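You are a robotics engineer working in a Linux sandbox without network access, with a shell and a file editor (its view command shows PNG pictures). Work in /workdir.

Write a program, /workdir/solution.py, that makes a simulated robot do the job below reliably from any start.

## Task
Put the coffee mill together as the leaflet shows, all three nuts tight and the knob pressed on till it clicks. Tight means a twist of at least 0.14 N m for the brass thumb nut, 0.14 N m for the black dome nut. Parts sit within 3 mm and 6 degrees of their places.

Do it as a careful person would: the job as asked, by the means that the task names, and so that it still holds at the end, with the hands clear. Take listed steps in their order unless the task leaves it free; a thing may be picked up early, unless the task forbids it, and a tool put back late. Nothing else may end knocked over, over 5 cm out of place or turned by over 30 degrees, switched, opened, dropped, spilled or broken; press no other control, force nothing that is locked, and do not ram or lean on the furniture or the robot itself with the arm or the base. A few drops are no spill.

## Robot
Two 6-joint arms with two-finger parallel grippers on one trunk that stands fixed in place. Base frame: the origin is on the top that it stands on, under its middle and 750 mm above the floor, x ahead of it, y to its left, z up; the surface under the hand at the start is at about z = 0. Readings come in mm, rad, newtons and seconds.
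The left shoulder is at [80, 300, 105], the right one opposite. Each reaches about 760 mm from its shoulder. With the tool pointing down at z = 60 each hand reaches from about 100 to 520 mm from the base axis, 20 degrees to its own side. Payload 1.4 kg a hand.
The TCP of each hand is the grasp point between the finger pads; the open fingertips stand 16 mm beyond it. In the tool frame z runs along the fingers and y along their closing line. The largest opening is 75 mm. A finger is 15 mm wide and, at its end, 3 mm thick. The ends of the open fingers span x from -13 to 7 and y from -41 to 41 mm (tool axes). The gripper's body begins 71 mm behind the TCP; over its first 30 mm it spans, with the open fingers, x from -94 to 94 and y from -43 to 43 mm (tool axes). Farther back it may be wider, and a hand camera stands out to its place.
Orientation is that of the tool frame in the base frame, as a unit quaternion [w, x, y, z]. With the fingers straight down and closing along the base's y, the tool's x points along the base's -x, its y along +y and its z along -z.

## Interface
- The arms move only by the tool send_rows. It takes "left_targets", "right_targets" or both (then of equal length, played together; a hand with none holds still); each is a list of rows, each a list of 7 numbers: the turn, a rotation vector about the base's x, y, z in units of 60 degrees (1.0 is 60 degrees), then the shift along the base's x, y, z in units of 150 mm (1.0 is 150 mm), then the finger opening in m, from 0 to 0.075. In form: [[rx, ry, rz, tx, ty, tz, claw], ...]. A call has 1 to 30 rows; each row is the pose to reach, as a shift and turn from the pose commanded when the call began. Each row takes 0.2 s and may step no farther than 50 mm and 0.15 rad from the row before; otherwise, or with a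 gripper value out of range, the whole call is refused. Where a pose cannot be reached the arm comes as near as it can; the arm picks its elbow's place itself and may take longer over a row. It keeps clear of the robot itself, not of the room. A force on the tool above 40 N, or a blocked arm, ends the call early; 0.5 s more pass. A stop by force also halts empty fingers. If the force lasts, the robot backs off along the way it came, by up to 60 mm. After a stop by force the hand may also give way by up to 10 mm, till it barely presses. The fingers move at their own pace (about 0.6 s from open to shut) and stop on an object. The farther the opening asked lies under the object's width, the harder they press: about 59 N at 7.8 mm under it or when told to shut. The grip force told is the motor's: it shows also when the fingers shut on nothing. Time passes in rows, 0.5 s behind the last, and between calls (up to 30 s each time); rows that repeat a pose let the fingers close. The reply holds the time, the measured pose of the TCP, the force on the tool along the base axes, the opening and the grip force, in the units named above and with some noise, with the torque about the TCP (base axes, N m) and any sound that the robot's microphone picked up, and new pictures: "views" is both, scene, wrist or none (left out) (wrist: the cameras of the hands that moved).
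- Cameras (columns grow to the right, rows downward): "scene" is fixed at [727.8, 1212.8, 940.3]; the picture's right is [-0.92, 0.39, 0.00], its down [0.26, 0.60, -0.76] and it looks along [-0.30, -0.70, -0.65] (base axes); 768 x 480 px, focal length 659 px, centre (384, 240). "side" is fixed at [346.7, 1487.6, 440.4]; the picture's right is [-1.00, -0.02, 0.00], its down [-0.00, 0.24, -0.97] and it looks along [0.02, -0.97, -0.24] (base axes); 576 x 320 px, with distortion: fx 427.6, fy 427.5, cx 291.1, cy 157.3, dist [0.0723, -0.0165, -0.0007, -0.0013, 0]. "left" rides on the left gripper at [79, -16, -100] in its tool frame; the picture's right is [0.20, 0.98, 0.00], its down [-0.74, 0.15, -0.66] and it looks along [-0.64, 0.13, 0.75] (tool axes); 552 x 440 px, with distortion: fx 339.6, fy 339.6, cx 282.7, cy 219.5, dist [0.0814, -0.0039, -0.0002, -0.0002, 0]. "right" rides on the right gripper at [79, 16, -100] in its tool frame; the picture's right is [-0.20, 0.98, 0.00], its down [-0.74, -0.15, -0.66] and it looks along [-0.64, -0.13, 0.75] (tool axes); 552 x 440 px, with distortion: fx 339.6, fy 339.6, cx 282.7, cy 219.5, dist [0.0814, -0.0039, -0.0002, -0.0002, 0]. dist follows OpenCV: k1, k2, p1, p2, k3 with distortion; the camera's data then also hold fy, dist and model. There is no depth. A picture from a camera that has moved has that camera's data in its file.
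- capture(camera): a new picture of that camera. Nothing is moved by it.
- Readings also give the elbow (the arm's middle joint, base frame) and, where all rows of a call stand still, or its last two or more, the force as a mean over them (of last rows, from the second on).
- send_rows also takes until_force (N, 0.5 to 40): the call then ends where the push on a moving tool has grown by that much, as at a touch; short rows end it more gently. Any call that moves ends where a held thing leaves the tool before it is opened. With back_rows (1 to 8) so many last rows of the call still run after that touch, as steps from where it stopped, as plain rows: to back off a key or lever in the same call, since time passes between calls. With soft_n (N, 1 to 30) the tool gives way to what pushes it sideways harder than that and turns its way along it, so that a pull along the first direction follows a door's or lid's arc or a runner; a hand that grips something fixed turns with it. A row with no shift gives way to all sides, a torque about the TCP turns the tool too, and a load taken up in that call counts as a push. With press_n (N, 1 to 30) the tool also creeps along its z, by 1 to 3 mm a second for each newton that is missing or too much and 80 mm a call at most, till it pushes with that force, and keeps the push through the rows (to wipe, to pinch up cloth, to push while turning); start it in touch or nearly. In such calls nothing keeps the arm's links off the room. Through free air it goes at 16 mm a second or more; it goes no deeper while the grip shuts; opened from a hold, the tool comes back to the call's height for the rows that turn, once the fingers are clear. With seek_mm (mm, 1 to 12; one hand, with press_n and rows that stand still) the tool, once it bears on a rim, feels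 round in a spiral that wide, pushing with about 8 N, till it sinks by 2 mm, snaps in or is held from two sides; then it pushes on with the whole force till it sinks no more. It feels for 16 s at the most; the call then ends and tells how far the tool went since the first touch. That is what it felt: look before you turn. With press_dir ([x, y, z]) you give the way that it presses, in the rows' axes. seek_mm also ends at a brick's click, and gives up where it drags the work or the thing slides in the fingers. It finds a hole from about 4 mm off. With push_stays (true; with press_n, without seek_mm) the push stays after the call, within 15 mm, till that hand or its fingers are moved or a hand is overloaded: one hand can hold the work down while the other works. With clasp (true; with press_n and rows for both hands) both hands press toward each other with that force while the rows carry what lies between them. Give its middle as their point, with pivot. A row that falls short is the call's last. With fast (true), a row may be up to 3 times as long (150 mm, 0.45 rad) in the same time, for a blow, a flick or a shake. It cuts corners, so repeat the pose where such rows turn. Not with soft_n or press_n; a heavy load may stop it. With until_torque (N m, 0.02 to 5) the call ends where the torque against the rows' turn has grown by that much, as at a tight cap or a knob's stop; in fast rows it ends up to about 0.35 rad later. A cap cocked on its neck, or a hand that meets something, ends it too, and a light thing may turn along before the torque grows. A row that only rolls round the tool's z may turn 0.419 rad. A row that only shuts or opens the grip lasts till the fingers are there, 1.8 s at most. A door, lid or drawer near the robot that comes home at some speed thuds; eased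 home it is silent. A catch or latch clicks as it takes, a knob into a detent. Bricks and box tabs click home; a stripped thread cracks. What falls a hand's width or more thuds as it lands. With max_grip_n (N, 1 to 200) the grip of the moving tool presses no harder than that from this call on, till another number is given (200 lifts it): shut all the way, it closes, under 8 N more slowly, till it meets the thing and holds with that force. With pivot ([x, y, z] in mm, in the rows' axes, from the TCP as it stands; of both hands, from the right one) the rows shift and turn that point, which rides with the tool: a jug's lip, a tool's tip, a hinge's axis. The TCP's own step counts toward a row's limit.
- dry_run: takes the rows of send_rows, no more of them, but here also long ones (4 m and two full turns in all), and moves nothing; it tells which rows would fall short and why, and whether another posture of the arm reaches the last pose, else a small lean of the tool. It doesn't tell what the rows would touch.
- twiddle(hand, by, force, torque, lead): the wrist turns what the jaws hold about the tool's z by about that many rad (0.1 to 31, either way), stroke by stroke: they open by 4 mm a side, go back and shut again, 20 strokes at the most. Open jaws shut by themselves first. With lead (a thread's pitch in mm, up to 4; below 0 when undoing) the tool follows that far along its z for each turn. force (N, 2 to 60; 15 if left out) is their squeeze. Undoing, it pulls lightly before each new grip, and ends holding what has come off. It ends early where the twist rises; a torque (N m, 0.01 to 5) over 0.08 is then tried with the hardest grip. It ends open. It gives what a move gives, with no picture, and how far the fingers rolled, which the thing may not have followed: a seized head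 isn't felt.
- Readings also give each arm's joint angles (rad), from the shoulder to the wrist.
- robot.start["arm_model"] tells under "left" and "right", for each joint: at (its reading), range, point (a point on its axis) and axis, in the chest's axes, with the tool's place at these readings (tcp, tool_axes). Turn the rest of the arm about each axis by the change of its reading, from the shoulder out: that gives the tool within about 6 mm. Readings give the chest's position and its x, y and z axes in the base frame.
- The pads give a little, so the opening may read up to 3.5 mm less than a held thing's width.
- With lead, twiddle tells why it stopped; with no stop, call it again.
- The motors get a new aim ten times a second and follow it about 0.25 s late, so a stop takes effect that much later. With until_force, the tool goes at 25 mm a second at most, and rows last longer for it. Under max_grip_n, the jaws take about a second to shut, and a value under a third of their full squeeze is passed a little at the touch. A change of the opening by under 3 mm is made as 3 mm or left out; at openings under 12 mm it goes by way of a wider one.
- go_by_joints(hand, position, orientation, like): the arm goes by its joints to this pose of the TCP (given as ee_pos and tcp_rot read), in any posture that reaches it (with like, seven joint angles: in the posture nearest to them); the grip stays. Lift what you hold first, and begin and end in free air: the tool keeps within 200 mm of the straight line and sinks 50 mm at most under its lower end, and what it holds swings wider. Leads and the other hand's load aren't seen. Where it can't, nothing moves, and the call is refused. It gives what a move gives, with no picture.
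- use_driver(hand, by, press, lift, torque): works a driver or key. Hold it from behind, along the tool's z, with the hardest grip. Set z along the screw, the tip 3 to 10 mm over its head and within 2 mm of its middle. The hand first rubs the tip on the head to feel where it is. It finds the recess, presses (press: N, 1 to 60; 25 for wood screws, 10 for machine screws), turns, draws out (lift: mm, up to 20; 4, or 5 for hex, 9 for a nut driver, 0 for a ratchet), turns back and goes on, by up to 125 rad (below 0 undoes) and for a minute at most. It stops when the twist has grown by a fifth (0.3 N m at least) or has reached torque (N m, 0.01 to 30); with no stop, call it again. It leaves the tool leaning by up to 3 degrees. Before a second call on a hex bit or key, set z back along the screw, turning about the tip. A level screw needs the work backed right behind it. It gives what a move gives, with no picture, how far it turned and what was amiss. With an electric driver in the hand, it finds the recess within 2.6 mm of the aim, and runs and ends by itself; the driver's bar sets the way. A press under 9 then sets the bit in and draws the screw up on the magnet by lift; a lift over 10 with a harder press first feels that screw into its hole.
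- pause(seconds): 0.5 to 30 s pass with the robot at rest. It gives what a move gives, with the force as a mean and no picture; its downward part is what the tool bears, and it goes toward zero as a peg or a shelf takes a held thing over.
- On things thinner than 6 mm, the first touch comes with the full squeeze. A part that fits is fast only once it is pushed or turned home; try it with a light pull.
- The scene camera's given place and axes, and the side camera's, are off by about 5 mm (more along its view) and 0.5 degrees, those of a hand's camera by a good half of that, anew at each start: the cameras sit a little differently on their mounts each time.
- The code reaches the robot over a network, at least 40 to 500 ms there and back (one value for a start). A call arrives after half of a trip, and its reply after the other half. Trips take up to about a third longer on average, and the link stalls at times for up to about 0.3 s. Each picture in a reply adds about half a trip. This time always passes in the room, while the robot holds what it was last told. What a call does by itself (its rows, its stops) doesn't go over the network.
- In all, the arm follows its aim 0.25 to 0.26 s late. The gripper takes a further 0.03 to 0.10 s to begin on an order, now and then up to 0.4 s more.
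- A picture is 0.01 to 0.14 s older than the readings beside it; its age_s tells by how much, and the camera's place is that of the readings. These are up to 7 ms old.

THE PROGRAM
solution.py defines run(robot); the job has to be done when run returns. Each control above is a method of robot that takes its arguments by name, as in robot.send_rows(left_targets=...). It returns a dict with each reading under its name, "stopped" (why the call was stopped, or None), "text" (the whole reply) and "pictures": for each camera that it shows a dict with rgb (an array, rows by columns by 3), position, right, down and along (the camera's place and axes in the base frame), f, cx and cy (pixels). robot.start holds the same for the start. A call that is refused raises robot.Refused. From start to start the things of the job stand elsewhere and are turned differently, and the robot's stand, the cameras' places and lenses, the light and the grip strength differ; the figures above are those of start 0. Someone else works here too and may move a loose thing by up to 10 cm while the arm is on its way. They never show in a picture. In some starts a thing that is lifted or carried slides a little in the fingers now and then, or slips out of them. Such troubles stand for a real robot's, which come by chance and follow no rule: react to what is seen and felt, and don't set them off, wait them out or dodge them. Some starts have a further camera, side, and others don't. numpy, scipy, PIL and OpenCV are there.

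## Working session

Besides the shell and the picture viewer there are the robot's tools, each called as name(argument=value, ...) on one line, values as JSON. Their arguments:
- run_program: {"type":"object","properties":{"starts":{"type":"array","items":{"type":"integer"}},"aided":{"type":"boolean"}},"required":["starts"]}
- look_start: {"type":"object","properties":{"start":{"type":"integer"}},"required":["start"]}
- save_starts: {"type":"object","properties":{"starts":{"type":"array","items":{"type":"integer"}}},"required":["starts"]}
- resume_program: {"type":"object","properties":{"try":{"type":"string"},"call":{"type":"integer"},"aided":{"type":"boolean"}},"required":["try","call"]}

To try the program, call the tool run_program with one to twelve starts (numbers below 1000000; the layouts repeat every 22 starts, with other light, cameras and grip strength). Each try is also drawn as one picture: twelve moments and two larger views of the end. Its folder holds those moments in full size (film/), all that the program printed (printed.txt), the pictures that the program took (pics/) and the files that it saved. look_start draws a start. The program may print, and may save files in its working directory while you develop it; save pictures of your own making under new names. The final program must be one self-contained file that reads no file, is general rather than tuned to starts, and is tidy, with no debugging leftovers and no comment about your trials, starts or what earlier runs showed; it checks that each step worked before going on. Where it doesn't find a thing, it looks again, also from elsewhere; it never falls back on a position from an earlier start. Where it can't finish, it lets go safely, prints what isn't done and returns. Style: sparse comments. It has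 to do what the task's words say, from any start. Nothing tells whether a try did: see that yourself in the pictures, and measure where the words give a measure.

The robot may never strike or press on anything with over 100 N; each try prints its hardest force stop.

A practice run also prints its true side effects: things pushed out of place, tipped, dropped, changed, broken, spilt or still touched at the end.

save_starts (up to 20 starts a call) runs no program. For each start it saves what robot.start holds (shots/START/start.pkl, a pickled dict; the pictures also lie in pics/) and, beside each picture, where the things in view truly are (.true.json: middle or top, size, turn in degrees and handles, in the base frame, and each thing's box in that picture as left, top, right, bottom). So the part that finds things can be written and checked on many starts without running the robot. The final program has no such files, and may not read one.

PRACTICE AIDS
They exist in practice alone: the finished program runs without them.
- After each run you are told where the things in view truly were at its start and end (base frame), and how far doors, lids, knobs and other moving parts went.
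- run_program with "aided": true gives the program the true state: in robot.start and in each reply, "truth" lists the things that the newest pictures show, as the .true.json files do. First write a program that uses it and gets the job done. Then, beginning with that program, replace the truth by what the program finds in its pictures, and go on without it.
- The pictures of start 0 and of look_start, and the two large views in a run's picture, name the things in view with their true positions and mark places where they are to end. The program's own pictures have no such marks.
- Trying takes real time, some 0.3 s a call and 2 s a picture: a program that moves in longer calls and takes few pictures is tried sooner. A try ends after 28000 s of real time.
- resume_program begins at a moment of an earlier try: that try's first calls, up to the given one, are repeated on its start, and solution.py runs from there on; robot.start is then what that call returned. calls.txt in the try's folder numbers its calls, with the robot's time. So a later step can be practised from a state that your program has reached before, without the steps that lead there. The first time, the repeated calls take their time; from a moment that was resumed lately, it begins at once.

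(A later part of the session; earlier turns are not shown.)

run_program(starts=[352,353,354,355,356,357,358,359,360,361,362,363])

```text
start 352: the program ran to its end; ended at 1379 s after 708 calls; force stops 0; side effects: none; picture: runs/052_start352/film.png
truly, at the start (base frame, mm): coffee mill body middle [452.0, 196.0, 47.0], turned -42.0 degrees; grounds drawer middle [291.0, 322.0, 21.0], turned -68.0 degrees; ring burr middle [15.0, 135.0, 11.0], turned 83.0 degrees; burr spindle middle [188.0, 161.0, 63.0], turned -154.0 degrees; copper hopper middle [549.0, 561.0, 23.0], turned 9.0 degrees; hopper lid middle [96.0, -66.0, 7.0], turned -33.0 degrees; grind wheel middle [256.0, -2.0, 5.0], turned 45.0 degrees; steel crank middle [309.0, 98.0, 12.0], turned 171.0 degrees; brass thumb nut middle [690.0, 477.0, 8.0], turned -57.0 degrees; brass thumb nut middle [535.0, 265.0, 8.0], turned 50.0 degrees; black dome nut middle [209.0, 67.0, 10.0], turned 104.0 degrees; crank knob middle [470.0, 364.0, 13.0], turned 75.0 degrees; spindle block middle [188.0, 161.0, 7.0], turned -154.0 degrees; leaflet middle [609.0, 32.0, 133.0], turned -130.0 degrees
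truly, at the end (base frame, mm): coffee mill body middle [452.0, 196.0, 47.0], turned -42.0 degrees; grounds drawer middle [434.0, 174.0, 31.0], turned -42.0 degrees; ring burr middle [451.0, 195.0, 73.0], turned 138.0 degrees; burr spindle middle [452.0, 194.0, 111.0], turned 34.0 degrees; copper hopper middle [451.0, 194.0, 99.0], turned -42.0 degrees; hopper lid middle [451.0, 194.0, 129.0], turned 34.0 degrees; grind wheel middle [452.0, 194.0, 141.0], turned 85.0 degrees; steel crank middle [483.0, 167.0, 158.0], turned -41.0 degrees; brass thumb nut middle [524.0, 199.0, 89.0], turned -109.0 degrees; brass thumb nut middle [380.0, 191.0, 89.0], turned -166.0 degrees; black dome nut middle [452.0, 194.0, 164.0], turned 175.0 degrees; crank knob middle [517.0, 138.0, 173.0], turned -79.0 degrees
The mill is put together.
t 1379.2

start 353: the program ran to its end; ended at 1566 s after 745 calls; force stops 0; side effects: none; picture: runs/052_start353/film.png
truly, at the start (base frame, mm): coffee mill body middle [243.0, 432.0, 47.0], turned -3.0 degrees; grounds drawer middle [64.0, 498.0, 21.0], turned 1.0 degrees; ring burr middle [326.0, 173.0, 11.0], turned 57.0 degrees; burr spindle middle [168.0, 219.0, 63.0], turned -69.0 degrees; copper hopper middle [34.0, 725.0, 23.0], turned 26.0 degrees; hopper lid middle [203.0, 11.0, 7.0], turned 39.0 degrees; grind wheel middle [253.0, 176.0, 5.0], turned 79.0 degrees; steel crank middle [341.0, 24.0, 12.0], turned -138.0 degrees; brass thumb nut middle [441.0, 448.0, 8.0], turned 102.0 degrees; brass thumb nut middle [210.0, 611.0, 8.0], turned -29.0 degrees; black dome nut middle [151.0, 313.0, 10.0], turned -52.0 degrees; crank knob middle [331.0, 619.0, 13.0], turned 138.0 degrees; ring shelf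 middle [341.0, -270.0, 6.0], turned -90.0 degrees; wooden pillar middle [228.0, -280.0, 60.0], turned -90.0 degrees; wooden pillar middle [228.0, -330.0, 60.0], turned -90.0 degrees; wooden pillar middle [228.0, -380.0, 60.0], turned -90.0 degrees
truly, at the end (base frame, mm): coffee mill body middle [325.0, 312.0, 47.0], turned -180.0 degrees; grounds drawer middle [326.0, 340.0, 31.0], turned -180.0 degrees; ring burr middle [325.0, 313.0, 73.0], turned -179.0 degrees; burr spindle middle [325.0, 313.0, 111.0], turned -104.0 degrees; copper hopper middle [325.0, 313.0, 99.0], turned 0.0 degrees; hopper lid middle [325.0, 312.0, 129.0], turned 99.0 degrees; grind wheel middle [324.0, 312.0, 141.0], turned 91.0 degrees; steel crank middle [283.0, 312.0, 158.0], turned -178.0 degrees; brass thumb nut middle [274.0, 261.0, 89.0], turned 122.0 degrees; brass thumb nut middle [376.0, 364.0, 89.0], turned -90.0 degrees; black dome nut middle [323.0, 313.0, 164.0], turned -14.0 degrees; crank knob middle [238.0, 310.0, 173.0], turned -149.0 degrees; wooden pillar middle [228.0, -380.0, 60.0], turned -90.0 degrees; valve needle middle [202.0, -428.0, 62.0], turned -90.0 degrees; wooden pillar middle [228.0, -330.0, 60.0], turned -90.0 degrees; wooden pillar middle [176.0, -380.0, 60.0], turned -90.0 degrees
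The mill is put together.
t 1566.3

start 354: the program ran to its end; ended at 1835 s after 1179 calls; force stops 0; side effects: none; picture: runs/052_start354/film.png
truly, at the start (base frame, mm): coffee mill body middle [387.0, 228.0, 47.0], turned -42.0 degrees; grounds drawer middle [258.0, 473.0, 21.0], turned -17.0 degrees; ring burr middle [96.0, 101.0, 11.0], turned -137.0 degrees; burr spindle middle [240.0, 168.0, 63.0], turned -126.0 degrees; copper hopper middle [669.0, 577.0, 23.0], turned 126.0 degrees; hopper lid middle [173.0, -49.0, 7.0], turned 123.0 degrees; grind wheel middle [-3.0, 228.0, 5.0], turned -61.0 degrees; steel crank middle [116.0, 407.0, 12.0], turned 155.0 degrees; brass thumb nut middle [480.0, 448.0, 8.0], turned -71.0 degrees; brass thumb nut middle [701.0, 433.0, 8.0], turned -168.0 degrees; black dome nut middle [313.0, 142.0, 10.0], turned -20.0 degrees; crank knob middle [508.0, 295.0, 13.0], turned 133.0 degrees; leaflet middle [598.0, 88.0, 133.0], turned -128.0 degrees; spindle block middle [240.0, 168.0, 7.0], turned -126.0 degrees
truly, at the end (base frame, mm): coffee mill body middle [409.0, 216.0, 47.0], turned -136.0 degrees; grounds drawer middle [389.0, 235.0, 31.0], turned -136.0 degrees; burr spindle middle [408.0, 216.0, 111.0], turned 31.0 degrees; copper hopper middle [408.0, 216.0, 99.0], turned 44.0 degrees; hopper lid middle [408.0, 216.0, 129.0], turned 173.0 degrees; grind wheel middle [407.0, 216.0, 141.0], turned 14.0 degrees; steel crank middle [379.0, 186.0, 158.0], turned -134.0 degrees; brass thumb nut middle [407.0, 144.0, 89.0], turned -179.0 degrees; brass thumb nut middle [409.0, 288.0, 89.0], turned -136.0 degrees; black dome nut middle [407.0, 215.0, 164.0], turned 18.0 degrees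; crank knob middle [348.0, 153.0, 173.0], turned 128.0 degrees
the wheel is out of reach
the wheel is out of reach
The mill is put together.
t 1834.5

start 355: the program ran to its end; ended at 1819 s after 888 calls; force stops 0; side effects: none; picture: runs/052_start355/film.png
truly, at the start (base frame, mm): coffee mill body middle [282.0, 364.0, 47.0], turned -11.0 degrees; grounds drawer middle [365.0, 145.0, 21.0], turned 54.0 degrees; ring burr middle [201.0, 138.0, 11.0], turned -145.0 degrees; burr spindle middle [115.0, 86.0, 63.0], turned -163.0 degrees; copper hopper middle [411.0, 560.0, 23.0], turned 111.0 degrees; hopper lid middle [-94.0, 75.0, 7.0], turned 134.0 degrees; grind wheel middle [311.0, 24.0, 5.0], turned -104.0 degrees; steel crank middle [242.0, -61.0, 12.0], turned -135.0 degrees; brass thumb nut middle [454.0, 394.0, 8.0], turned 147.0 degrees; brass thumb nut middle [226.0, 228.0, 8.0], turned -44.0 degrees; black dome nut middle [37.0, 132.0, 10.0], turned 118.0 degrees; crank knob middle [593.0, 490.0, 13.0], turned -92.0 degrees; leaflet middle [458.0, -35.0, 133.0], turned -136.0 degrees; spindle block middle [115.0, 86.0, 7.0], turned -163.0 degrees
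truly, at the end (base frame, mm): coffee mill body middle [335.0, 328.0, 47.0], turned 15.0 degrees; grounds drawer middle [343.0, 301.0, 31.0], turned 15.0 degrees; ring burr middle [337.0, 327.0, 73.0], turned -165.0 degrees; burr spindle middle [336.0, 326.0, 111.0], turned -94.0 degrees; copper hopper middle [336.0, 326.0, 99.0], turned 15.0 degrees; hopper lid middle [336.0, 326.0, 129.0], turned -135.0 degrees; grind wheel middle [337.0, 326.0, 141.0], turned -44.0 degrees; steel crank middle [377.0, 334.0, 158.0], turned 11.0 degrees; brass thumb nut middle [299.0, 264.0, 89.0], turned -152.0 degrees; brass thumb nut middle [372.0, 389.0, 89.0], turned 45.0 degrees; black dome nut middle [337.0, 327.0, 164.0], turned 16.0 degrees; crank knob middle [421.0, 343.0, 173.0], turned 172.0 degrees
the left hand is held up
the knob is not in its place
the knob has missed its seat
the knob has missed its seat
the knob has missed its seat
the knob has missed its seat
the knob has missed its seat
the knob has missed its seat
the knob has missed its seat
Not in place: crank, knob
t 1818.7

start 356: the program ran to its end; ended at 1757 s after 716 calls; force stops 0; side effects: none; picture: runs/052_start356/film.png
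truly, at the start (base frame, mm): coffee mill body middle [224.0, 349.0, 47.0], turned -79.0 degrees; grounds drawer middle [164.0, 546.0, 21.0], turned 91.0 degrees; ring burr middle [-6.0, 101.0, 11.0], turned -131.0 degrees; burr spindle middle [144.0, 178.0, 63.0], turned -94.0 degrees; copper hopper middle [241.0, 719.0, 23.0], turned 14.0 degrees; hopper lid middle [362.0, 5.0, 7.0], turned -62.0 degrees; grind wheel middle [384.0, 114.0, 5.0], turned 79.0 degrees; steel crank middle [237.0, 106.0, 12.0], turned -178.0 degrees; brass thumb nut middle [360.0, 541.0, 8.0], turned -50.0 degrees; brass thumb nut middle [439.0, 595.0, 8.0], turned -44.0 degrees; black dome nut middle [359.0, 242.0, 10.0], turned 169.0 degrees; crank knob middle [474.0, 520.0, 13.0], turned 11.0 degrees; ring shelf middle [341.0, -320.0, 6.0], turned -90.0 degrees; leaflet middle [549.0, 258.0, 133.0], turned -95.0 degrees; wooden pillar middle [228.0, -330.0, 60.0], turned -90.0 degrees; wooden pillar middle [228.0, -380.0, 60.0], turned -90.0 degrees
truly, at the end (base frame, mm): coffee mill body middle [305.0, 377.0, 47.0], turned -15.0 degrees; grounds drawer middle [298.0, 349.0, 31.0], turned -15.0 degrees; ring burr middle [305.0, 376.0, 73.0], turned -14.0 degrees; burr spindle middle [305.0, 375.0, 111.0], turned 59.0 degrees; copper hopper middle [304.0, 375.0, 99.0], turned -15.0 degrees; hopper lid middle [305.0, 375.0, 129.0], turned -1.0 degrees; grind wheel middle [305.0, 375.0, 141.0], turned 123.0 degrees; steel crank middle [345.0, 363.0, 158.0], turned -16.0 degrees; brass thumb nut middle [242.0, 339.0, 89.0], turned -47.0 degrees; brass thumb nut middle [367.0, 412.0, 89.0], turned -77.0 degrees; black dome nut middle [306.0, 374.0, 164.0], turned 161.0 degrees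; crank knob middle [388.0, 351.0, 173.0], turned -158.0 degrees; wooden pillar middle [228.0, -380.0, 60.0], turned -90.0 degrees; wooden pillar middle [228.0, -330.0, 60.0], turned -90.0 degrees; wooden pillar middle [176.0, -330.0, 60.0], turned -90.0 degrees; peg board middle [202.0, -405.0, 15.0], turned -90.0 degrees
The mill is put together.
t 1756.7

start 357: the program ran to its end; ended at 4658 s after 1841 calls; force stops 0; side effects: none; picture: runs/052_start357/film.png
truly, at the start (base frame, mm): coffee mill body middle [393.0, 152.0, 47.0], turned -143.0 degrees; grounds drawer middle [319.0, 458.0, 21.0], turned 116.0 degrees; ring burr middle [102.0, -103.0, 11.0], turned -5.0 degrees; burr spindle middle [218.0, 76.0, 63.0], turned -130.0 degrees; copper hopper middle [224.0, 269.0, 23.0], turned 130.0 degrees; hopper lid middle [293.0, -22.0, 7.0], turned -5.0 degrees; grind wheel middle [182.0, -76.0, 5.0], turned 122.0 degrees; steel crank middle [101.0, 142.0, 12.0], turned 3.0 degrees; brass thumb nut middle [499.0, 273.0, 8.0], turned -97.0 degrees; brass thumb nut middle [596.0, 464.0, 8.0], turned -30.0 degrees; black dome nut middle [-35.0, -71.0, 10.0], turned -3.0 degrees; crank knob middle [618.0, 370.0, 13.0], turned 105.0 degrees; spindle block middle [218.0, 76.0, 7.0], turned -130.0 degrees; leaflet middle [550.0, -15.0, 133.0], turned -134.0 degrees; ring shelf middle [-92.0, -361.0, 6.0], turned -135.0 degrees
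truly, at the end (base frame, mm): coffee mill body middle [393.0, 152.0, 47.0], turned -143.0 degrees; grounds drawer middle [375.0, 175.0, 31.0], turned -143.0 degrees; ring burr middle [392.0, 153.0, 73.0], turned 37.0 degrees; burr spindle middle [392.0, 153.0, 111.0], turned -144.0 degrees; copper hopper middle [393.0, 153.0, 99.0], turned -143.0 degrees; hopper lid middle [392.0, 153.0, 129.0], turned 55.0 degrees; grind wheel middle [393.0, 153.0, 141.0], turned 159.0 degrees; steel crank middle [308.0, 366.0, 11.0], turned -85.0 degrees; brass thumb nut middle [382.0, 82.0, 89.0], turned -168.0 degrees; brass thumb nut middle [403.0, 225.0, 89.0], turned -110.0 degrees; black dome nut middle [-35.0, -71.0, 10.0], turned -3.0 degrees; crank knob middle [618.0, 370.0, 13.0], turned 105.0 degrees
the lid slipped out of the fingers
the crank slipped out of the fingers
the crank could not be taken
the crank is out of reach
the crank is out of reach
the crank could not be taken
the crank is not in its place
the crank could not be taken
the crank could not be taken
Not in place: crank, dome, knob
t 4657.6

start 358: the program ran to its end; ended at 1480 s after 750 calls; force stops 1, the hardest at 40 N; side effects: none; picture: runs/052_start358/film.png
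truly, at the start (base frame, mm): coffee mill body middle [130.0, 463.0, 47.0], turned 163.0 degrees; grounds drawer middle [326.0, 480.0, 21.0], turned 71.0 degrees; ring burr middle [292.0, 323.0, 11.0], turned 72.0 degrees; burr spindle middle [192.0, 116.0, 63.0], turned -67.0 degrees; copper hopper middle [257.0, 734.0, 23.0], turned 16.0 degrees; hopper lid middle [325.0, 229.0, 7.0], turned -89.0 degrees; grind wheel middle [383.0, -94.0, 5.0], turned 22.0 degrees; steel crank middle [179.0, 236.0, 12.0], turned -47.0 degrees; brass thumb nut middle [49.0, 641.0, 8.0], turned -70.0 degrees; brass thumb nut middle [506.0, 647.0, 8.0], turned 123.0 degrees; black dome nut middle [130.0, -11.0, 10.0], turned -80.0 degrees; crank knob middle [416.0, 610.0, 13.0], turned 178.0 degrees; ring shelf middle [341.0, -370.0, 6.0], turned -90.0 degrees; leaflet middle [527.0, 165.0, 133.0], turned -89.0 degrees; wooden pillar middle [228.0, -380.0, 60.0], turned -90.0 degrees; wooden pillar middle [228.0, -430.0, 60.0], turned -90.0 degrees
truly, at the end (base frame, mm): coffee mill body middle [308.0, 43.0, 47.0], turned -45.0 degrees; grounds drawer middle [288.0, 24.0, 31.0], turned -45.0 degrees; ring burr middle [307.0, 43.0, 73.0], turned -45.0 degrees; burr spindle middle [308.0, 42.0, 111.0], turned -61.0 degrees; copper hopper middle [307.0, 42.0, 99.0], turned -45.0 degrees; hopper lid middle [307.0, 42.0, 129.0], turned -123.0 degrees; grind wheel middle [308.0, 42.0, 141.0], turned -12.0 degrees; steel crank middle [337.0, 12.0, 158.0], turned -46.0 degrees; brass thumb nut middle [236.0, 42.0, 89.0], turned 170.0 degrees; brass thumb nut middle [380.0, 43.0, 89.0], turned -3.0 degrees; black dome nut middle [308.0, 41.0, 164.0], turned 144.0 degrees; crank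 knob middle [368.0, -20.0, 173.0], turned 158.0 degrees; wooden pillar middle [228.0, -430.0, 60.0], turned -90.0 degrees; wooden pillar middle [228.0, -380.0, 60.0], turned -90.0 degrees; wooden pillar middle [176.0, -430.0, 60.0], turned -90.0 degrees; wooden pillar middle [176.0, -380.0, 60.0], turned -90.0 degrees
The mill is put together.
t 1479.8

start 359: the program ran to its end; ended at 1343 s after 663 calls; force stops 0; side effects: none; picture: runs/052_start359/film.png
truly, at the start (base frame, mm): coffee mill body middle [295.0, 343.0, 47.0], turned 75.0 degrees; grounds drawer middle [126.0, 547.0, 21.0], turned -57.0 degrees; ring burr middle [307.0, 132.0, 11.0], turned -87.0 degrees; burr spindle middle [130.0, 155.0, 63.0], turned -102.0 degrees; copper hopper middle [95.0, 775.0, 23.0], turned 45.0 degrees; hopper lid middle [198.0, -95.0, 7.0], turned -35.0 degrees; grind wheel middle [168.0, 31.0, 5.0], turned 66.0 degrees; steel crank middle [369.0, 10.0, 12.0], turned -161.0 degrees; brass thumb nut middle [343.0, 512.0, 8.0], turned -96.0 degrees; brass thumb nut middle [297.0, 560.0, 8.0], turned -168.0 degrees; black dome nut middle [242.0, 138.0, 10.0], turned 58.0 degrees; crank knob middle [303.0, 789.0, 13.0], turned 74.0 degrees; leaflet middle [523.0, 281.0, 133.0], turned -94.0 degrees; ring shelf middle [341.0, -370.0, 6.0], turned -90.0 degrees; wooden pillar middle [228.0, -380.0, 60.0], turned -90.0 degrees; wooden pillar middle [228.0, -430.0, 60.0], turned -90.0 degrees
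truly, at the end (base frame, mm): coffee mill body middle [324.0, 275.0, 47.0], turned -180.0 degrees; grounds drawer middle [324.0, 304.0, 31.0], turned 180.0 degrees; ring burr middle [324.0, 276.0, 73.0], turned 0.0 degrees; burr spindle middle [324.0, 276.0, 111.0], turned -104.0 degrees; copper hopper middle [324.0, 276.0, 99.0], turned 0.0 degrees; hopper lid middle [324.0, 276.0, 129.0], turned 41.0 degrees; grind wheel middle [324.0, 276.0, 141.0], turned 134.0 degrees; steel crank middle [282.0, 275.0, 158.0], turned -179.0 degrees; brass thumb nut middle [273.0, 225.0, 89.0], turned -122.0 degrees; brass thumb nut middle [375.0, 327.0, 89.0], turned 139.0 degrees; black dome nut middle [323.0, 276.0, 164.0], turned -82.0 degrees; crank knob middle [238.0, 274.0, 173.0], turned 75.0 degrees; wooden pillar middle [228.0, -380.0, 60.0], turned -90.0 degrees; wooden pillar middle [228.0, -430.0, 60.0], turned -90.0 degrees; wooden pillar middle [176.0, -380.0, 60.0], turned -90.0 degrees; wooden pillar middle [176.0, -430.0, 60.0], turned -90.0 degrees
The mill is put together.
t 1343.5

start 360: the program ran to its end; ended at 1487 s after 690 calls; force stops 0; side effects: none; picture: runs/052_start360/film.png
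truly, at the start (base frame, mm): coffee mill body middle [216.0, 375.0, 47.0], turned 149.0 degrees; grounds drawer middle [398.0, 208.0, 21.0], turned -157.0 degrees; ring burr middle [70.0, 98.0, 11.0], turned 117.0 degrees; burr spindle middle [152.0, 168.0, 63.0], turned -129.0 degrees; copper hopper middle [535.0, 612.0, 23.0], turned 119.0 degrees; hopper lid middle [16.0, -121.0, 7.0], turned -40.0 degrees; grind wheel middle [101.0, 24.0, 5.0], turned -16.0 degrees; steel crank middle [264.0, -48.0, 12.0], turned 177.0 degrees; brass thumb nut middle [701.0, 292.0, 8.0], turned 179.0 degrees; brass thumb nut middle [554.0, 421.0, 8.0], turned 96.0 degrees; black dome nut middle [148.0, -16.0, 10.0], turned -89.0 degrees; crank knob middle [448.0, 416.0, 13.0], turned -93.0 degrees; spindle block middle [152.0, 168.0, 7.0], turned -129.0 degrees; leaflet middle [530.0, -30.0, 133.0], turned -131.0 degrees; ring shelf middle [-92.0, -361.0, 6.0], turned -135.0 degrees
truly, at the end (base frame, mm): coffee mill body middle [274.0, 99.0, 47.0], turned 135.0 degrees; grounds drawer middle [293.0, 120.0, 31.0], turned 135.0 degrees; ring burr middle [275.0, 100.0, 73.0], turned 134.0 degrees; burr spindle middle [274.0, 100.0, 111.0], turned -150.0 degrees; copper hopper middle [275.0, 100.0, 99.0], turned -45.0 degrees; hopper lid middle [274.0, 100.0, 129.0], turned 43.0 degrees; grind wheel middle [274.0, 100.0, 141.0], turned 56.0 degrees; steel crank middle [245.0, 130.0, 158.0], turned 135.0 degrees; brass thumb nut middle [347.0, 100.0, 89.0], turned 147.0 degrees; brass thumb nut middle [202.0, 100.0, 89.0], turned 59.0 degrees; black dome nut middle [274.0, 101.0, 164.0], turned 141.0 degrees; crank knob middle [213.0, 161.0, 173.0], turned 128.0 degrees
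The mill is put together.
t 1487.0

start 361: the program ran to its end; ended at 1942 s after 865 calls; force stops 0; side effects: none; picture: runs/052_start361/film.png
truly, at the start (base frame, mm): coffee mill body middle [290.0, 23.0, 47.0], turned 57.0 degrees; grounds drawer middle [405.0, 376.0, 21.0], turned -166.0 degrees; ring burr middle [230.0, 186.0, 11.0], turned -118.0 degrees; burr spindle middle [165.0, 109.0, 63.0], turned -138.0 degrees; copper hopper middle [520.0, 554.0, 23.0], turned 97.0 degrees; hopper lid middle [123.0, -113.0, 7.0], turned -47.0 degrees; grind wheel middle [378.0, 223.0, 5.0], turned 121.0 degrees; steel crank middle [88.0, 153.0, 12.0], turned -128.0 degrees; brass thumb nut middle [775.0, 386.0, 8.0], turned -32.0 degrees; brass thumb nut middle [606.0, 255.0, 8.0], turned 168.0 degrees; black dome nut middle [103.0, 7.0, 10.0], turned -29.0 degrees; crank knob middle [580.0, 354.0, 13.0], turned -41.0 degrees; spindle block middle [165.0, 109.0, 7.0], turned -138.0 degrees; leaflet middle [554.0, -21.0, 133.0], turned -131.0 degrees; ring shelf middle [-92.0, -361.0, 6.0], turned -135.0 degrees
truly, at the end (base frame, mm): coffee mill body middle [285.0, 13.0, 47.0], turned 135.0 degrees; grounds drawer middle [304.0, 33.0, 31.0], turned 135.0 degrees; ring burr middle [286.0, 14.0, 73.0], turned -45.0 degrees; burr spindle middle [285.0, 14.0, 111.0], turned 31.0 degrees; copper hopper middle [286.0, 14.0, 99.0], turned -46.0 degrees; hopper lid middle [286.0, 14.0, 129.0], turned -21.0 degrees; grind wheel middle [286.0, 14.0, 141.0], turned 85.0 degrees; steel crank middle [256.0, 43.0, 158.0], turned 136.0 degrees; brass thumb nut middle [357.0, 13.0, 89.0], turned -138.0 degrees; brass thumb nut middle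 [213.0, 14.0, 89.0], turned 131.0 degrees; black dome nut middle [285.0, 15.0, 164.0], turned 9.0 degrees; crank knob middle [224.0, 74.0, 173.0], turned -133.0 degrees
The mill is put together.
t 1942.2

start 362: the program ran to its end; ended at 1484 s after 769 calls; force stops 0; side effects: none; picture: runs/052_start362/film.png
truly, at the start (base frame, mm): coffee mill body middle [387.0, 111.0, 47.0], turned -130.0 degrees; grounds drawer middle [319.0, 387.0, 21.0], turned -17.0 degrees; ring burr middle [285.0, 17.0, 11.0], turned 50.0 degrees; burr spindle middle [151.0, 80.0, 63.0], turned -120.0 degrees; copper hopper middle [485.0, 572.0, 23.0], turned -174.0 degrees; hopper lid middle [112.0, -145.0, 7.0], turned 75.0 degrees; grind wheel middle [92.0, -5.0, 5.0], turned 137.0 degrees; steel crank middle [280.0, 209.0, 12.0], turned -131.0 degrees; brass thumb nut middle [511.0, 424.0, 8.0], turned 83.0 degrees; brass thumb nut middle [708.0, 454.0, 8.0], turned 92.0 degrees; black dome nut middle [-77.0, -48.0, 10.0], turned 24.0 degrees; crank knob middle [511.0, 248.0, 13.0], turned 113.0 degrees; spindle block middle [151.0, 80.0, 7.0], turned -120.0 degrees; leaflet middle [558.0, -34.0, 133.0], turned -132.0 degrees; ring shelf middle [-92.0, -361.0, 6.0], turned -135.0 degrees; ring shelf middle [-104.0, -200.0, 6.0], turned -135.0 degrees
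truly, at the end (base frame, mm): coffee mill body middle [387.0, 111.0, 47.0], turned -130.0 degrees; grounds drawer middle [365.0, 128.0, 31.0], turned -130.0 degrees; ring burr middle [387.0, 112.0, 73.0], turned 50.0 degrees; burr spindle middle [387.0, 111.0, 111.0], turned -54.0 degrees; copper hopper middle [387.0, 111.0, 99.0], turned -130.0 degrees; hopper lid middle [387.0, 111.0, 129.0], turned 139.0 degrees; grind wheel middle [387.0, 111.0, 141.0], turned -81.0 degrees; steel crank middle [361.0, 78.0, 158.0], turned -128.0 degrees; brass thumb nut middle [393.0, 40.0, 89.0], turned -4.0 degrees; brass thumb nut middle [380.0, 183.0, 89.0], turned -6.0 degrees; black dome nut middle [386.0, 110.0, 164.0], turned -112.0 degrees; crank knob middle [333.0, 44.0, 173.0], turned 120.0 degrees
The mill is put together.
t 1484.2

start 363: the program ran to its end; ended at 1747 s after 733 calls; force stops 0; side effects: none; picture: runs/052_start363/film.png
truly, at the start (base frame, mm): coffee mill body middle [225.0, 406.0, 47.0], turned 158.0 degrees; grounds drawer middle [280.0, 586.0, 21.0], turned 89.0 degrees; ring burr middle [304.0, 54.0, 11.0], turned 105.0 degrees; burr spindle middle [263.0, 193.0, 63.0], turned -121.0 degrees; copper hopper middle [68.0, 748.0, 23.0], turned 117.0 degrees; hopper lid middle [162.0, 23.0, 7.0], turned 65.0 degrees; grind wheel middle [80.0, 472.0, 5.0], turned -178.0 degrees; steel crank middle [370.0, 376.0, 12.0], turned -106.0 degrees; brass thumb nut middle [260.0, 717.0, 8.0], turned 145.0 degrees; brass thumb nut middle [405.0, 570.0, 8.0], turned 129.0 degrees; black dome nut middle [411.0, 129.0, 10.0], turned -140.0 degrees; crank knob middle [334.0, 792.0, 13.0], turned -171.0 degrees; ring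 shelf middle [341.0, -270.0, 6.0], turned -90.0 degrees; leaflet middle [561.0, 344.0, 133.0], turned -92.0 degrees; wooden pillar middle [228.0, -280.0, 60.0], turned -90.0 degrees; wooden pillar middle [228.0, -330.0, 60.0], turned -90.0 degrees
truly, at the end (base frame, mm): coffee mill body middle [173.0, 74.0, 47.0], turned -1.0 degrees; grounds drawer middle [171.0, 46.0, 31.0], turned -1.0 degrees; ring burr middle [173.0, 73.0, 73.0], turned 179.0 degrees; burr spindle middle [173.0, 73.0, 111.0], turned 73.0 degrees; copper hopper middle [172.0, 73.0, 99.0], turned -1.0 degrees; hopper lid middle [173.0, 73.0, 129.0], turned 110.0 degrees; grind wheel middle [173.0, 73.0, 141.0], turned 1.0 degrees; steel crank middle [214.0, 71.0, 158.0], turned -2.0 degrees; brass thumb nut middle [224.0, 124.0, 89.0], turned 80.0 degrees; brass thumb nut middle [121.0, 23.0, 89.0], turned -30.0 degrees; black dome nut middle [173.0, 73.0, 164.0], turned -56.0 degrees; crank knob middle [259.0, 70.0, 173.0], turned 153.0 degrees; wooden pillar middle [228.0, -380.0, 60.0], turned -90.0 degrees; wooden pillar middle [176.0, -380.0, 60.0], turned -90.0 degrees; wooden pillar middle [228.0, -330.0, 60.0], turned -90.0 degrees; wooden pillar middle [176.0, -330.0, 60.0], turned -90.0 degrees
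The mill is put together.
t 1747.0
```

```bash
cd /workdir; cat dev/ev.sh dev/lg.sh dev/tb.sh; for s in 355 357 354; do echo "=== $s"; grep -n "TROUBLE\|== CK" runs/052_start$s/*.txt runs/052_start$s/*.log 2>/dev/null | cut -c1-220; done; ls runs/052_start355
```

```text
#!/bin/bash
# ev.sh run start from-pattern n
grep -E "LOST|note|NOTHING|recognise|follow_up|TROUBLE|to_seat|to_spot|nudging|take|put|seated|CK|press|ACROSS|swing|in_seat|peck|rub|force|choose_site" /workdir/runs/$(printf %03d $1)_start$2/log.txt | sed 's/np.float64//g; s/array//g; s/, None//; s/work advance advance//; s/  */ /g' | cut -c1-${5:-135} | sed -n "/$3/,\$p" | head -${4:-30}
#!/bin/bash
# lg.sh run start n [all]
f=runs/$(printf %03d $1)_start$2/log.txt
if [ -n "$4" ]; then sed '/^Traceback/,$d' $f; else sed '/^Traceback/,$d' $f | grep -v "^   see.* s0"; fi | cut -c1-200 | tail -${3:-20}
sed -n '/^Traceback/,$p' $f | grep -E "^  File|Stuck|Error|Slipped" | sed -E 's/.*in //' | grep -v "^g$" | tr '\n' ' '; echo
#!/bin/bash
# tb.sh run start n-th-trouble lines-before
f=runs/$(printf %03d $1)_start$2/log.txt
grep -v "^   see.* s0" $f | sed -E 's/ *stops so far.*//; s/the commanded pose is now the measured one//; s/np.float64//g; s/approached as far as the arm can: //' | grep -vE "^  #.* w [0-9.]+ [0-9.]+ *$" | awk -v n=$3 '{print} /^!! TROUBLE/{k++; if(k==n) exit}' | tail -${4:-8} | cut -c1-${5:-250}
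=== 355
runs/052_start355/log.txt:65:== CK survey call 59 t 236.0 real 569
runs/052_start355/log.txt:76:== CK body call 78 t 283.1 real 617
runs/052_start355/log.txt:102:== CK drawer call 122 t 354.7 real 694
runs/052_start355/log.txt:126:== CK ring call 150 t 392.6 real 738
runs/052_start355/log.txt:148:== CK spindle call 177 t 432.5 real 786
runs/052_start355/log.txt:175:== CK hopper call 214 t 483.9 real 847
runs/052_start355/log.txt:214:!! TROUBLE Stuck('the left hand is held up') call 270 work advance advance fit_nut tighten stroke grip
runs/052_start355/log.txt:239:== CK nut 1 call 296 t 683.8 real 1181
runs/052_start355/log.txt:304:== CK nut 2 call 386 t 885.5 real 1466
runs/052_start355/log.txt:334:== CK lid call 431 t 946.1 real 1527
runs/052_start355/log.txt:368:== CK wheel call 462 t 986.2 real 1575
runs/052_start355/log.txt:414:== CK crank call 494 t 1040.0 real 1704
runs/052_start355/log.txt:499:== CK dome call 583 t 1293.8 real 2404
runs/052_start355/log.txt:578:!! TROUBLE Stuck('the knob is not in its place') call 696 work advance advance
runs/052_start355/log.txt:587:!! TROUBLE Stuck('the knob has missed its seat') call 724 work advance advance fit_knob press
runs/052_start355/log.txt:598:!! TROUBLE Stuck('the knob has missed its seat') call 751 work advance advance fit_knob press
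runs/052_start355/log.txt:608:!! TROUBLE Stuck('the knob has missed its seat') call 777 work advance advance fit_knob press
runs/052_start355/log.txt:625:!! TROUBLE Stuck('the knob has missed its seat') call 807 work advance advance fit_knob press
runs/052_start355/log.txt:635:!! TROUBLE Stuck('the knob has missed its seat') call 832 work advance advance fit_knob press
runs/052_start355/log.txt:645:!! TROUBLE Stuck('the knob has missed its seat') call 859 work advance advance fit_knob press
runs/052_start355/log.txt:660:!! TROUBLE Stuck('the knob has missed its seat') call 886 work advance advance fit_knob press
=== 357
runs/052_start357/log.txt:44:== CK survey call 43 t 167.9 real 432
runs/052_start357/log.txt:60:== CK body call 64 t 218.7 real 512
runs/052_start357/log.txt:102:== CK drawer call 133 t 349.2 real 659
runs/052_start357/log.txt:130:== CK ring call 161 t 393.1 real 717
runs/052_start357/log.txt:155:== CK spindle call 186 t 434.6 real 764
runs/052_start357/log.txt:182:== CK hopper call 227 t 494.4 real 833
runs/052_start357/log.txt:236:== CK nut 1 call 315 t 693.9 real 1205
runs/052_start357/log.txt:297:== CK nut 2 call 401 t 911.9 real 1568
runs/052_start357/log.txt:303:!! TROUBLE Stuck('the lid slipped out of the fingers') call 416 work advance advance fit insert fetch take line follow play <genexpr> send send
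runs/052_start357/log.txt:345:== CK lid call 452 t 1002.0 real 1660
runs/052_start357/log.txt:384:== CK wheel call 484 t 1048.6 real 1710
runs/052_start357/log.txt:391:!! TROUBLE Stuck('the crank slipped out of the fingers') call 499 work advance advance fit insert fetch take line follow play <genexpr> send send
runs/052_start357/log.txt:711:!! TROUBLE Stuck('the crank could not be taken') call 906 work advance advance fit insert fetch
runs/052_start357/log.txt:917:!! TROUBLE Stuck('the crank is out of reach') call 1094 work advance advance fit insert fetch rearrange
runs/052_start357/log.txt:941:!! TROUBLE Stuck('the crank is out of reach') call 1119 work advance advance fit insert fetch rearrange
runs/052_start357/log.txt:1126:!! TROUBLE Stuck('the crank could not be taken') call 1374 work advance advance fit insert fetch
runs/052_start357/log.txt:1240:!! TROUBLE Stuck('the crank is not in its place') call 1460 work advance advance
runs/052_start357/log.txt:1515:!! TROUBLE Stuck('the crank could not be taken') call 1633 work advance advance fit insert fetch
runs/052_start357/log.txt:1695:!! TROUBLE Stuck('the crank could not be taken') call 1839 work advance advance fit insert fetch
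=== 354
runs/052_start354/log.txt:44:== CK survey call 52 t 221.5 real 535
runs/052_start354/log.txt:59:== CK body call 71 t 269.5 real 587
runs/052_start354/log.txt:84:== CK drawer call 116 t 344.2 real 658
runs/052_start354/log.txt:106:== CK ring call 143 t 381.9 real 702
runs/052_start354/log.txt:136:== CK spindle call 172 t 424.6 real 755
runs/052_start354/log.txt:176:== CK hopper call 231 t 510.3 real 853
runs/052_start354/log.txt:234:== CK nut 1 call 320 t 704.7 real 1167
runs/052_start354/log.txt:306:== CK nut 2 call 425 t 937.0 real 1515
runs/052_start354/log.txt:344:== CK lid call 458 t 981.1 real 1566
runs/052_start354/log.txt:351:!! TROUBLE Stuck('the wheel is out of reach') call 574 work advance advance fit insert fetch rearrange
runs/052_start354/log.txt:359:!! TROUBLE Stuck('the wheel is out of reach') call 880 work advance advance fit insert fetch rearrange
runs/052_start354/log.txt:413:== CK wheel call 926 t 1329.5 real 2143
runs/052_start354/log.txt:467:== CK crank call 957 t 1379.4 real 2231
runs/052_start354/log.txt:552:== CK dome call 1053 t 1630.4 real 2996
runs/052_start354/log.txt:665:== CK knob call 1157 t 1804.5 real 3191
runs/052_start354/log.txt:684:== CK end call 1177 t 1826.6 real 3232
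runs/052_start354/log.txt:685:== CK end call 1177 t 1826.6 real 3232
arm.pkl
calls.txt
ck_body.pkl
ck_crank.pkl
ck_dome.pkl
ck_drawer.pkl
ck_hopper.pkl
ck_lid.pkl
ck_nut1.pkl
ck_nut2.pkl
ck_ring.pkl
ck_spindle.pkl
ck_survey.pkl
ck_wheel.pkl
film
film.png
log.txt
o
pics
printed.txt
solution.py
start.pkl
```

View /workdir/runs/052_start355/film.png

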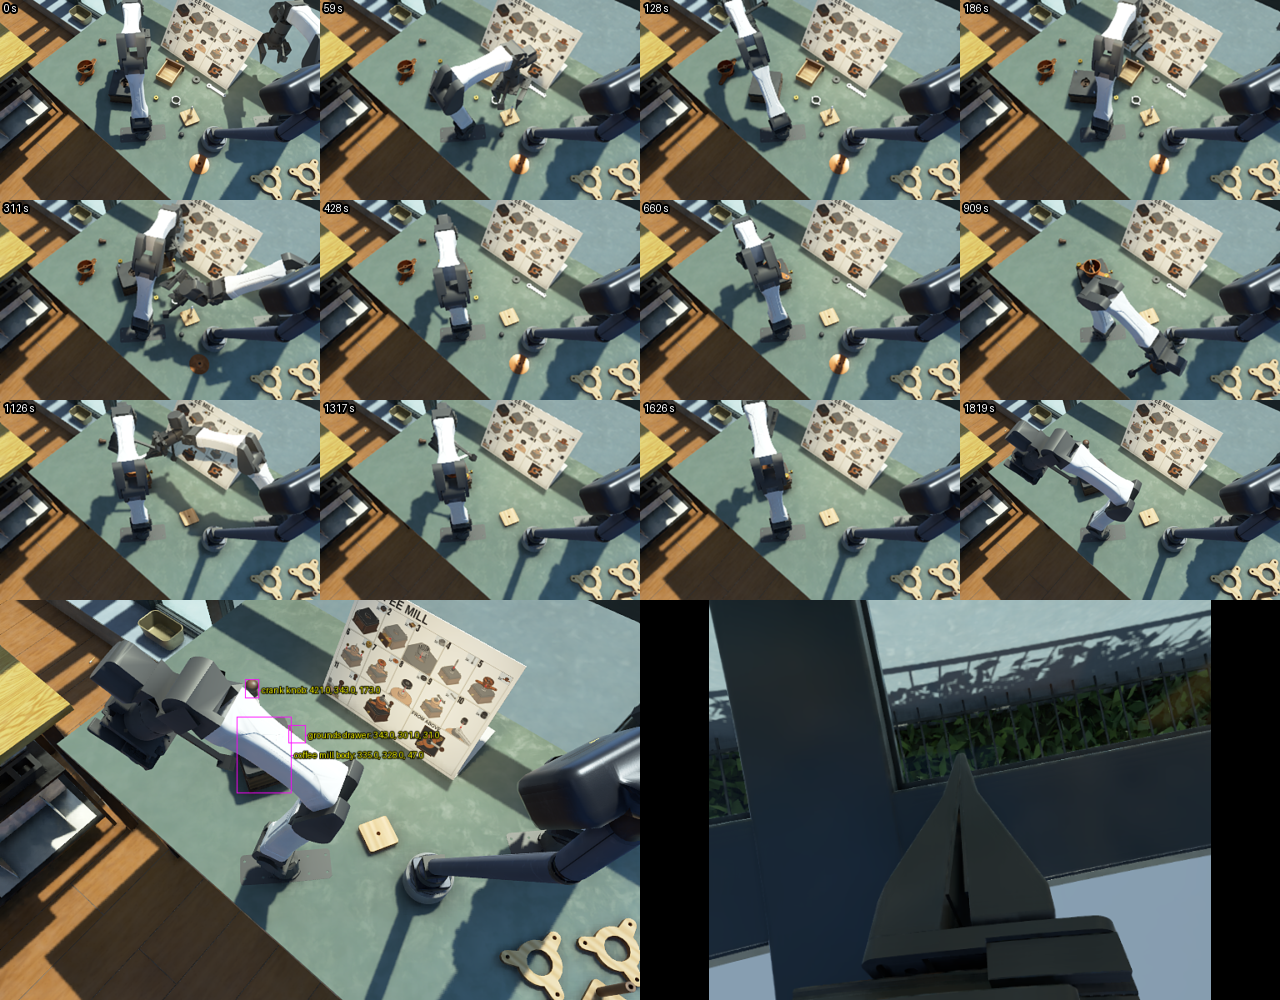

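```bash
cd /workdir && sed -n 499,600p runs/052_start355/log.txt | sed -E 's/ *stops so far.*//; s/np.float64//g; s/  +/ /g' | cut -c1-200
```

```text
== CK dome call 583 t 1293.8 real 2404
 see#587 body s0.72 p0.62 inn [ 1.8 0.6 -1.4 -0.1 -0.6 0.1] 
 in_seat ('crank', array([0., 0., 0.]), -168.60377910891103)
 see#591 crank s0.84 p0.68 inn [1.1 0.5 1.3 1. 1.3 0.5] 
 see#591 lid s0.80 p0.40 inn [ 0.2 0.6 -0.2 -0. -0.6 -1.6] 
 see#591 wheel s0.43 p0.55 inn [ 0. -0.2 -0.4 -1.3 -0.5 -0.1] 
 see#591 dome s0.71 p1.00 inn [-0. -0.3 0.2 0.7 -0.2 0.1] 
 see#591 nut 1 s0.73 p0.18 inn [-0.8 0.7 -0.1 -1. -0.9 0. ] 
 see#593 hopper s0.68 p0.15 inn [-0.1 0.6 -0.1 -0.1 0.1 -0. ] 
 see#593 crank s0.81 p0.88 inn [ 1. -0.1 0.4 0.7 -0.1 -0.2] 
 see#593 lid s0.69 p0.61 inn [-0.1 -0.1 -0.5 -0.6 -0.4 -1.8] 
 see#593 wheel s0.40 p0.56 inn [ 0.4 -0.3 -0.3 -1.5 -0.3 0.1] 
 see#593 dome s0.78 p1.00 inn [-1.3 1.1 1.6 -1.3 -2. -0.4] 
 stroke -20>59 at 59 f27 True tq -0.12 h0.5 w20.5
 lose ('LOST', 'crank', array([355., 288., 157.]))
 see#602 body s0.71 p0.70 inn [ 0.9 -0.4 -1. -0. 0. 0. ] 
 in_seat ('crank', array([0., 0., 0.]), -89.36683354017856)
 swing_crank 1.074692182006364
 to_seat none knob
 stand_back (True, [(1.1), (-0.5)])
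 to_seat none knob
 stand_back (True, [(1.1), (-0.5)])
 to_seat none knob
 to_spot knob left w40 lean90 q[ 0.33 0.84 1.09 0.65 -0.03 -0.38] to 364/31/118 tilt80
 see#613 knob s0.79 p1.00 inn [-3.1 2.3 -1.6 0.3 -0. -0.2] 
 see#615 knob s0.78 p1.00 inn [-0. 2.4 -0.6 1.2 -0. -0.2] 
 see#617 knob s0.79 p1.00 inn [-0. 1.9 -0.3 1.2 0.2 -0.2] 
 see#622 knob s0.78 p0.86 inn [-0.2 -0.2 0.4 -0.9 -0.2 -4.1] 
 take (True, 'knob', 39.3, 'level -6.1/-6.0', 'call', 622, 't', 1364.2, None)
 see#625 knob s0.79 p0.84 inn [ 0.3 -0.5 0.1 -1.1 -0.7 -4.3] 
 see#631 knob s0.75 p1.00 inn [-1.8 4.5 0.7 -2.8 -0.2 0.4] 
 put ('knob', array([-0.3, 0.8, -1.8, -2.6, -0. , 0.4]), None)
 to_seat none knob
 stand_back (True, [(1.1), (-0.5)])
 to_seat none knob
 stand_back (True, [(1.1), (-0.5)])
 to_spot knob left w29 lean42 q[ 1.02 0.71 1.53 1.22 -0.59 1.01] to 416/30/29 tilt0
 see#640 knob s0.81 p1.00 inn [-1.3 -0.5 0.7 -1.4 -0. 0.2] 
 see#642 knob s0.79 p1.00 inn [-1.5 0.4 -0.8 -0.3 -0.1 0. ] MOVED
 see#644 knob s0.80 p1.00 inn [-0.8 -0.4 0.3 -0.1 -0.2 0. ] 
 see#650 knob s0.83 p0.84 inn [ 1.8 0.2 0.3 0.9 -4.9 -0.2] MOVED
 take (True, 'knob', 27.1, 'level 21.9/22.0', 'call', 650, 't', 1404.1, None)
 see#653 knob s0.85 p0.84 inn [-0.3 -0. 0.1 0.1 1. -0.4] 
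 see#659 knob s0.76 p1.00 inn [-2.1 0.7 0.5 0.1 -0.2 2.2] 
 put ('knob', array([-0.7, 0.4, 0. , 0. , -0. , 0.1]), None)
 to_seat knob left w29 lean24 q[ 0.54 0.33 1.8 0.58 0. -0.01]
 see#665 knob s0.80 p1.00 inn [-0.9 -1.2 0.7 0.3 -0.1 0.3] 
 see#667 knob s0.81 p1.00 inn [-0.2 -0.2 -0.1 0. -0.1 1.4] 
 see#669 knob s0.82 p1.00 inn [-0.3 0.3 0.1 0. -0.1 2.3] 
 see#674 knob s0.84 p0.82 inn [ 1.3 -0.1 0.3 0.4 -1.9 -0.7] 
 take (True, 'knob', 27.1, 'level 21.0/22.0', 'call', 674, 't', 1435.1, None)
 see#677 knob s0.79 p0.82 inn [ 0.6 0.1 -0.1 0.3 -1.1 -0.2] 
 see#677 crank s0.72 p0.32 inn [ 2.8 -0.7 -2. 2.2 0.1 0. ] 
 see#679 knob s0.78 p0.81 inn [ 0.3 0. 0. 0.2 -0.9 1.1] 
 see#679 crank s0.73 p0.32 inn [ 1.5 0.1 -1.5 1.4 0.1 0.3] 
 see#680 body s0.88 p0.18 inn [ 2.4 -0.8 0.7 0.2 0.2 -0.5] 
 see#680 hopper s0.67 p0.41 inn [-0.3 -0.6 0.9 0.9 0.3 0. ] 
 see#680 crank s0.76 p0.89 inn [ 0.6 0.1 1.3 0.5 0.1 -0.4] 
 see#680 lid s0.65 p0.65 inn [-1.2 -0.3 0.6 -0.3 -0.1 0.7] 
 see#680 knob s0.75 p0.74 inn [ 1.6 0. -1.5 0.4 0.2 -0.7] 
 see#680 wheel s0.58 p0.64 inn [ 0.3 -0.5 0.5 -1.2 -0.2 -0.2] 
 see#680 dome s0.87 p1.00 inn [-0. -0. 1.4 -0.1 -0.1 -0.1] 
 see#680 nut 1 s0.80 p0.21 inn [-0.4 0.1 -0.5 0.1 -0.3 -0. ] 
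 see#680 nut 2 s0.61 p1.00 inn [-0.4 1. -0.7 -1.1 1.6 0.8] 
 ACROSS knob (True, True) [-1.9 0.7 24.3 -1. -0.2 0.3] -> [-0.7 0.8 23.4 -1.2 -0.9 0.1] 681
 see#683 knob s0.80 p0.82 inn [-0.6 -0.1 0.5 -0.1 -0.2 -0.1] 
 see#683 crank s0.72 p0.32 inn [ 1.4 0.1 -1.7 3.4 0.1 0.1] 
 sink 11.3 [ 0.5 0.1 8.9 -0.1 0.4 0.3] F[1.9 0.7 1.4]
 sink 6.0 [ 0.5 -0.5 3.9 0.1 0.2 -0.1] F[2.8 0.5 1.4]
 see#687 knob s0.73 p0.82 inn [-0.8 -0.1 0.5 0.2 0.2 -0.2] 
 see#687 crank s0.84 p0.31 inn [ 0.9 1.2 -0.2 5.2 0.4 -0.9] MOVED
 see#687 nut 1 s0.93 p0.18 inn [-0.6 0.3 -1.5 0.7 0.1 -0. ] 
 #690 send t1477 n3 l [415.4, 340.7, 189.8] F [0.4, 1.0, 10.0] T [-0.06, -0.04, 0.0] w 27.1 57.1 heard: snap
 press (True, array([ 0.7, -0.5, 0.4, 0.3, -0.3, 0. ]))
 see#695 crank s0.84 p0.19 inn [ 1.2 0.3 -0.9 4. 0.6 -0.6] 
 see#695 knob s0.84 p1.00 inn [-1. 0. 1.4 -4.8 0.9 0.6] MOVED
 see#696 crank s0.85 p0.19 inn [ 0.8 0.5 -0.8 2.9 0.9 -0.2] 
 see#696 knob s0.84 p1.00 inn [-0.9 -0.3 0.7 -0.4 -0. -0.2] 
 seated (False, 'knob', array([-0.33, 0.21, 0.85]), 'tilt 5.0', None)
!! TROUBLE Stuck('the knob is not in its place') call 696 work advance advance
 #698 send t1490 n14 r [224.4, -408.3, 370.8] F [-0.9, 0.3, -1.7] T [-0.01, -0.01, -0.01] w 0.0 42.1 right hand out of reach, approached as far as the arm can: row 9 (row 9: joint 4 at its end (1 is a
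 see#706 crank s0.85 p0.18 inn [ 0.3 0.3 -0.2 -0.3 0.2 -0.1] 
 see#706 knob s0.84 p1.00 inn [-0.4 0.2 0.2 -0.3 -0.1 -1.7] 
 see#708 knob s0.83 p1.00 inn [-0.3 -0.6 0.9 -0.2 -0.3 -0.9] 
 see#710 knob s0.83 p1.00 inn [ 0.1 -0.4 0.2 -0.1 -1. -1.7] 
 sink 24.0 [-5.6 0.8 5.7 0.9 3.5 -0.5] F[-2.1 0.3 -7.9]
 lose ('LOST', 'crank', array([381., 335., 158.]))
 see#724 knob s0.85 p1.00 inn [-0.8 -1.6 1.7 -5.5 0.3 0.5] MOVED
!! TROUBLE Stuck('the knob has missed its seat') call 724 work advance advance fit_knob press
 see#728 body s0.63 p0.30 inn [ 1.9 -0.7 -0.2 -0. -0.3 -0.3] 
 in_seat ('crank', array([0., 0., 0.]), -91.64887811631075)
 see#733 crank s0.91 p0.30 inn [ 0.3 0.6 0.5 1. 0.7 -0.4] 
 see#733 knob s0.86 p1.00 inn [-0.1 0.6 1.6 4.7 -0.6 -0.4] 
 see#733 nut 1 s0.74 p0.56 inn [-1.6 -0.6 0.1 -1.9 1.3 0.1] 
 see#735 knob s0.86 p1.00 inn [-0.1 -0.7 -0.1 1.3 -0.5 2.2] 
 see#737 knob s0.85 p1.00 inn [ 0.2 -0.3 0.3 1.4 -1.2 0.9] 
 sink 24.0 [-1.7 -3.5 19.2 -0.2 1. 0.1] F[-2.3 0.6 -3.2]
 lose ('LOST', 'crank', array([380., 334., 158.]))
 see#751 knob s0.85 p1.00 inn [ 1.7 -8.1 4.4 0.6 3.2 -0.4] MOVED
!! TROUBLE Stuck('the knob has missed its seat') call 751 work advance advance fit_knob press
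 see#755 body s0.63 p0.23 inn [ 1. -1.8 -1.3 0.2 0.1 -0. ] 
 in_seat ('crank', array([0., 0., 0.]), -94.630079001774)
```

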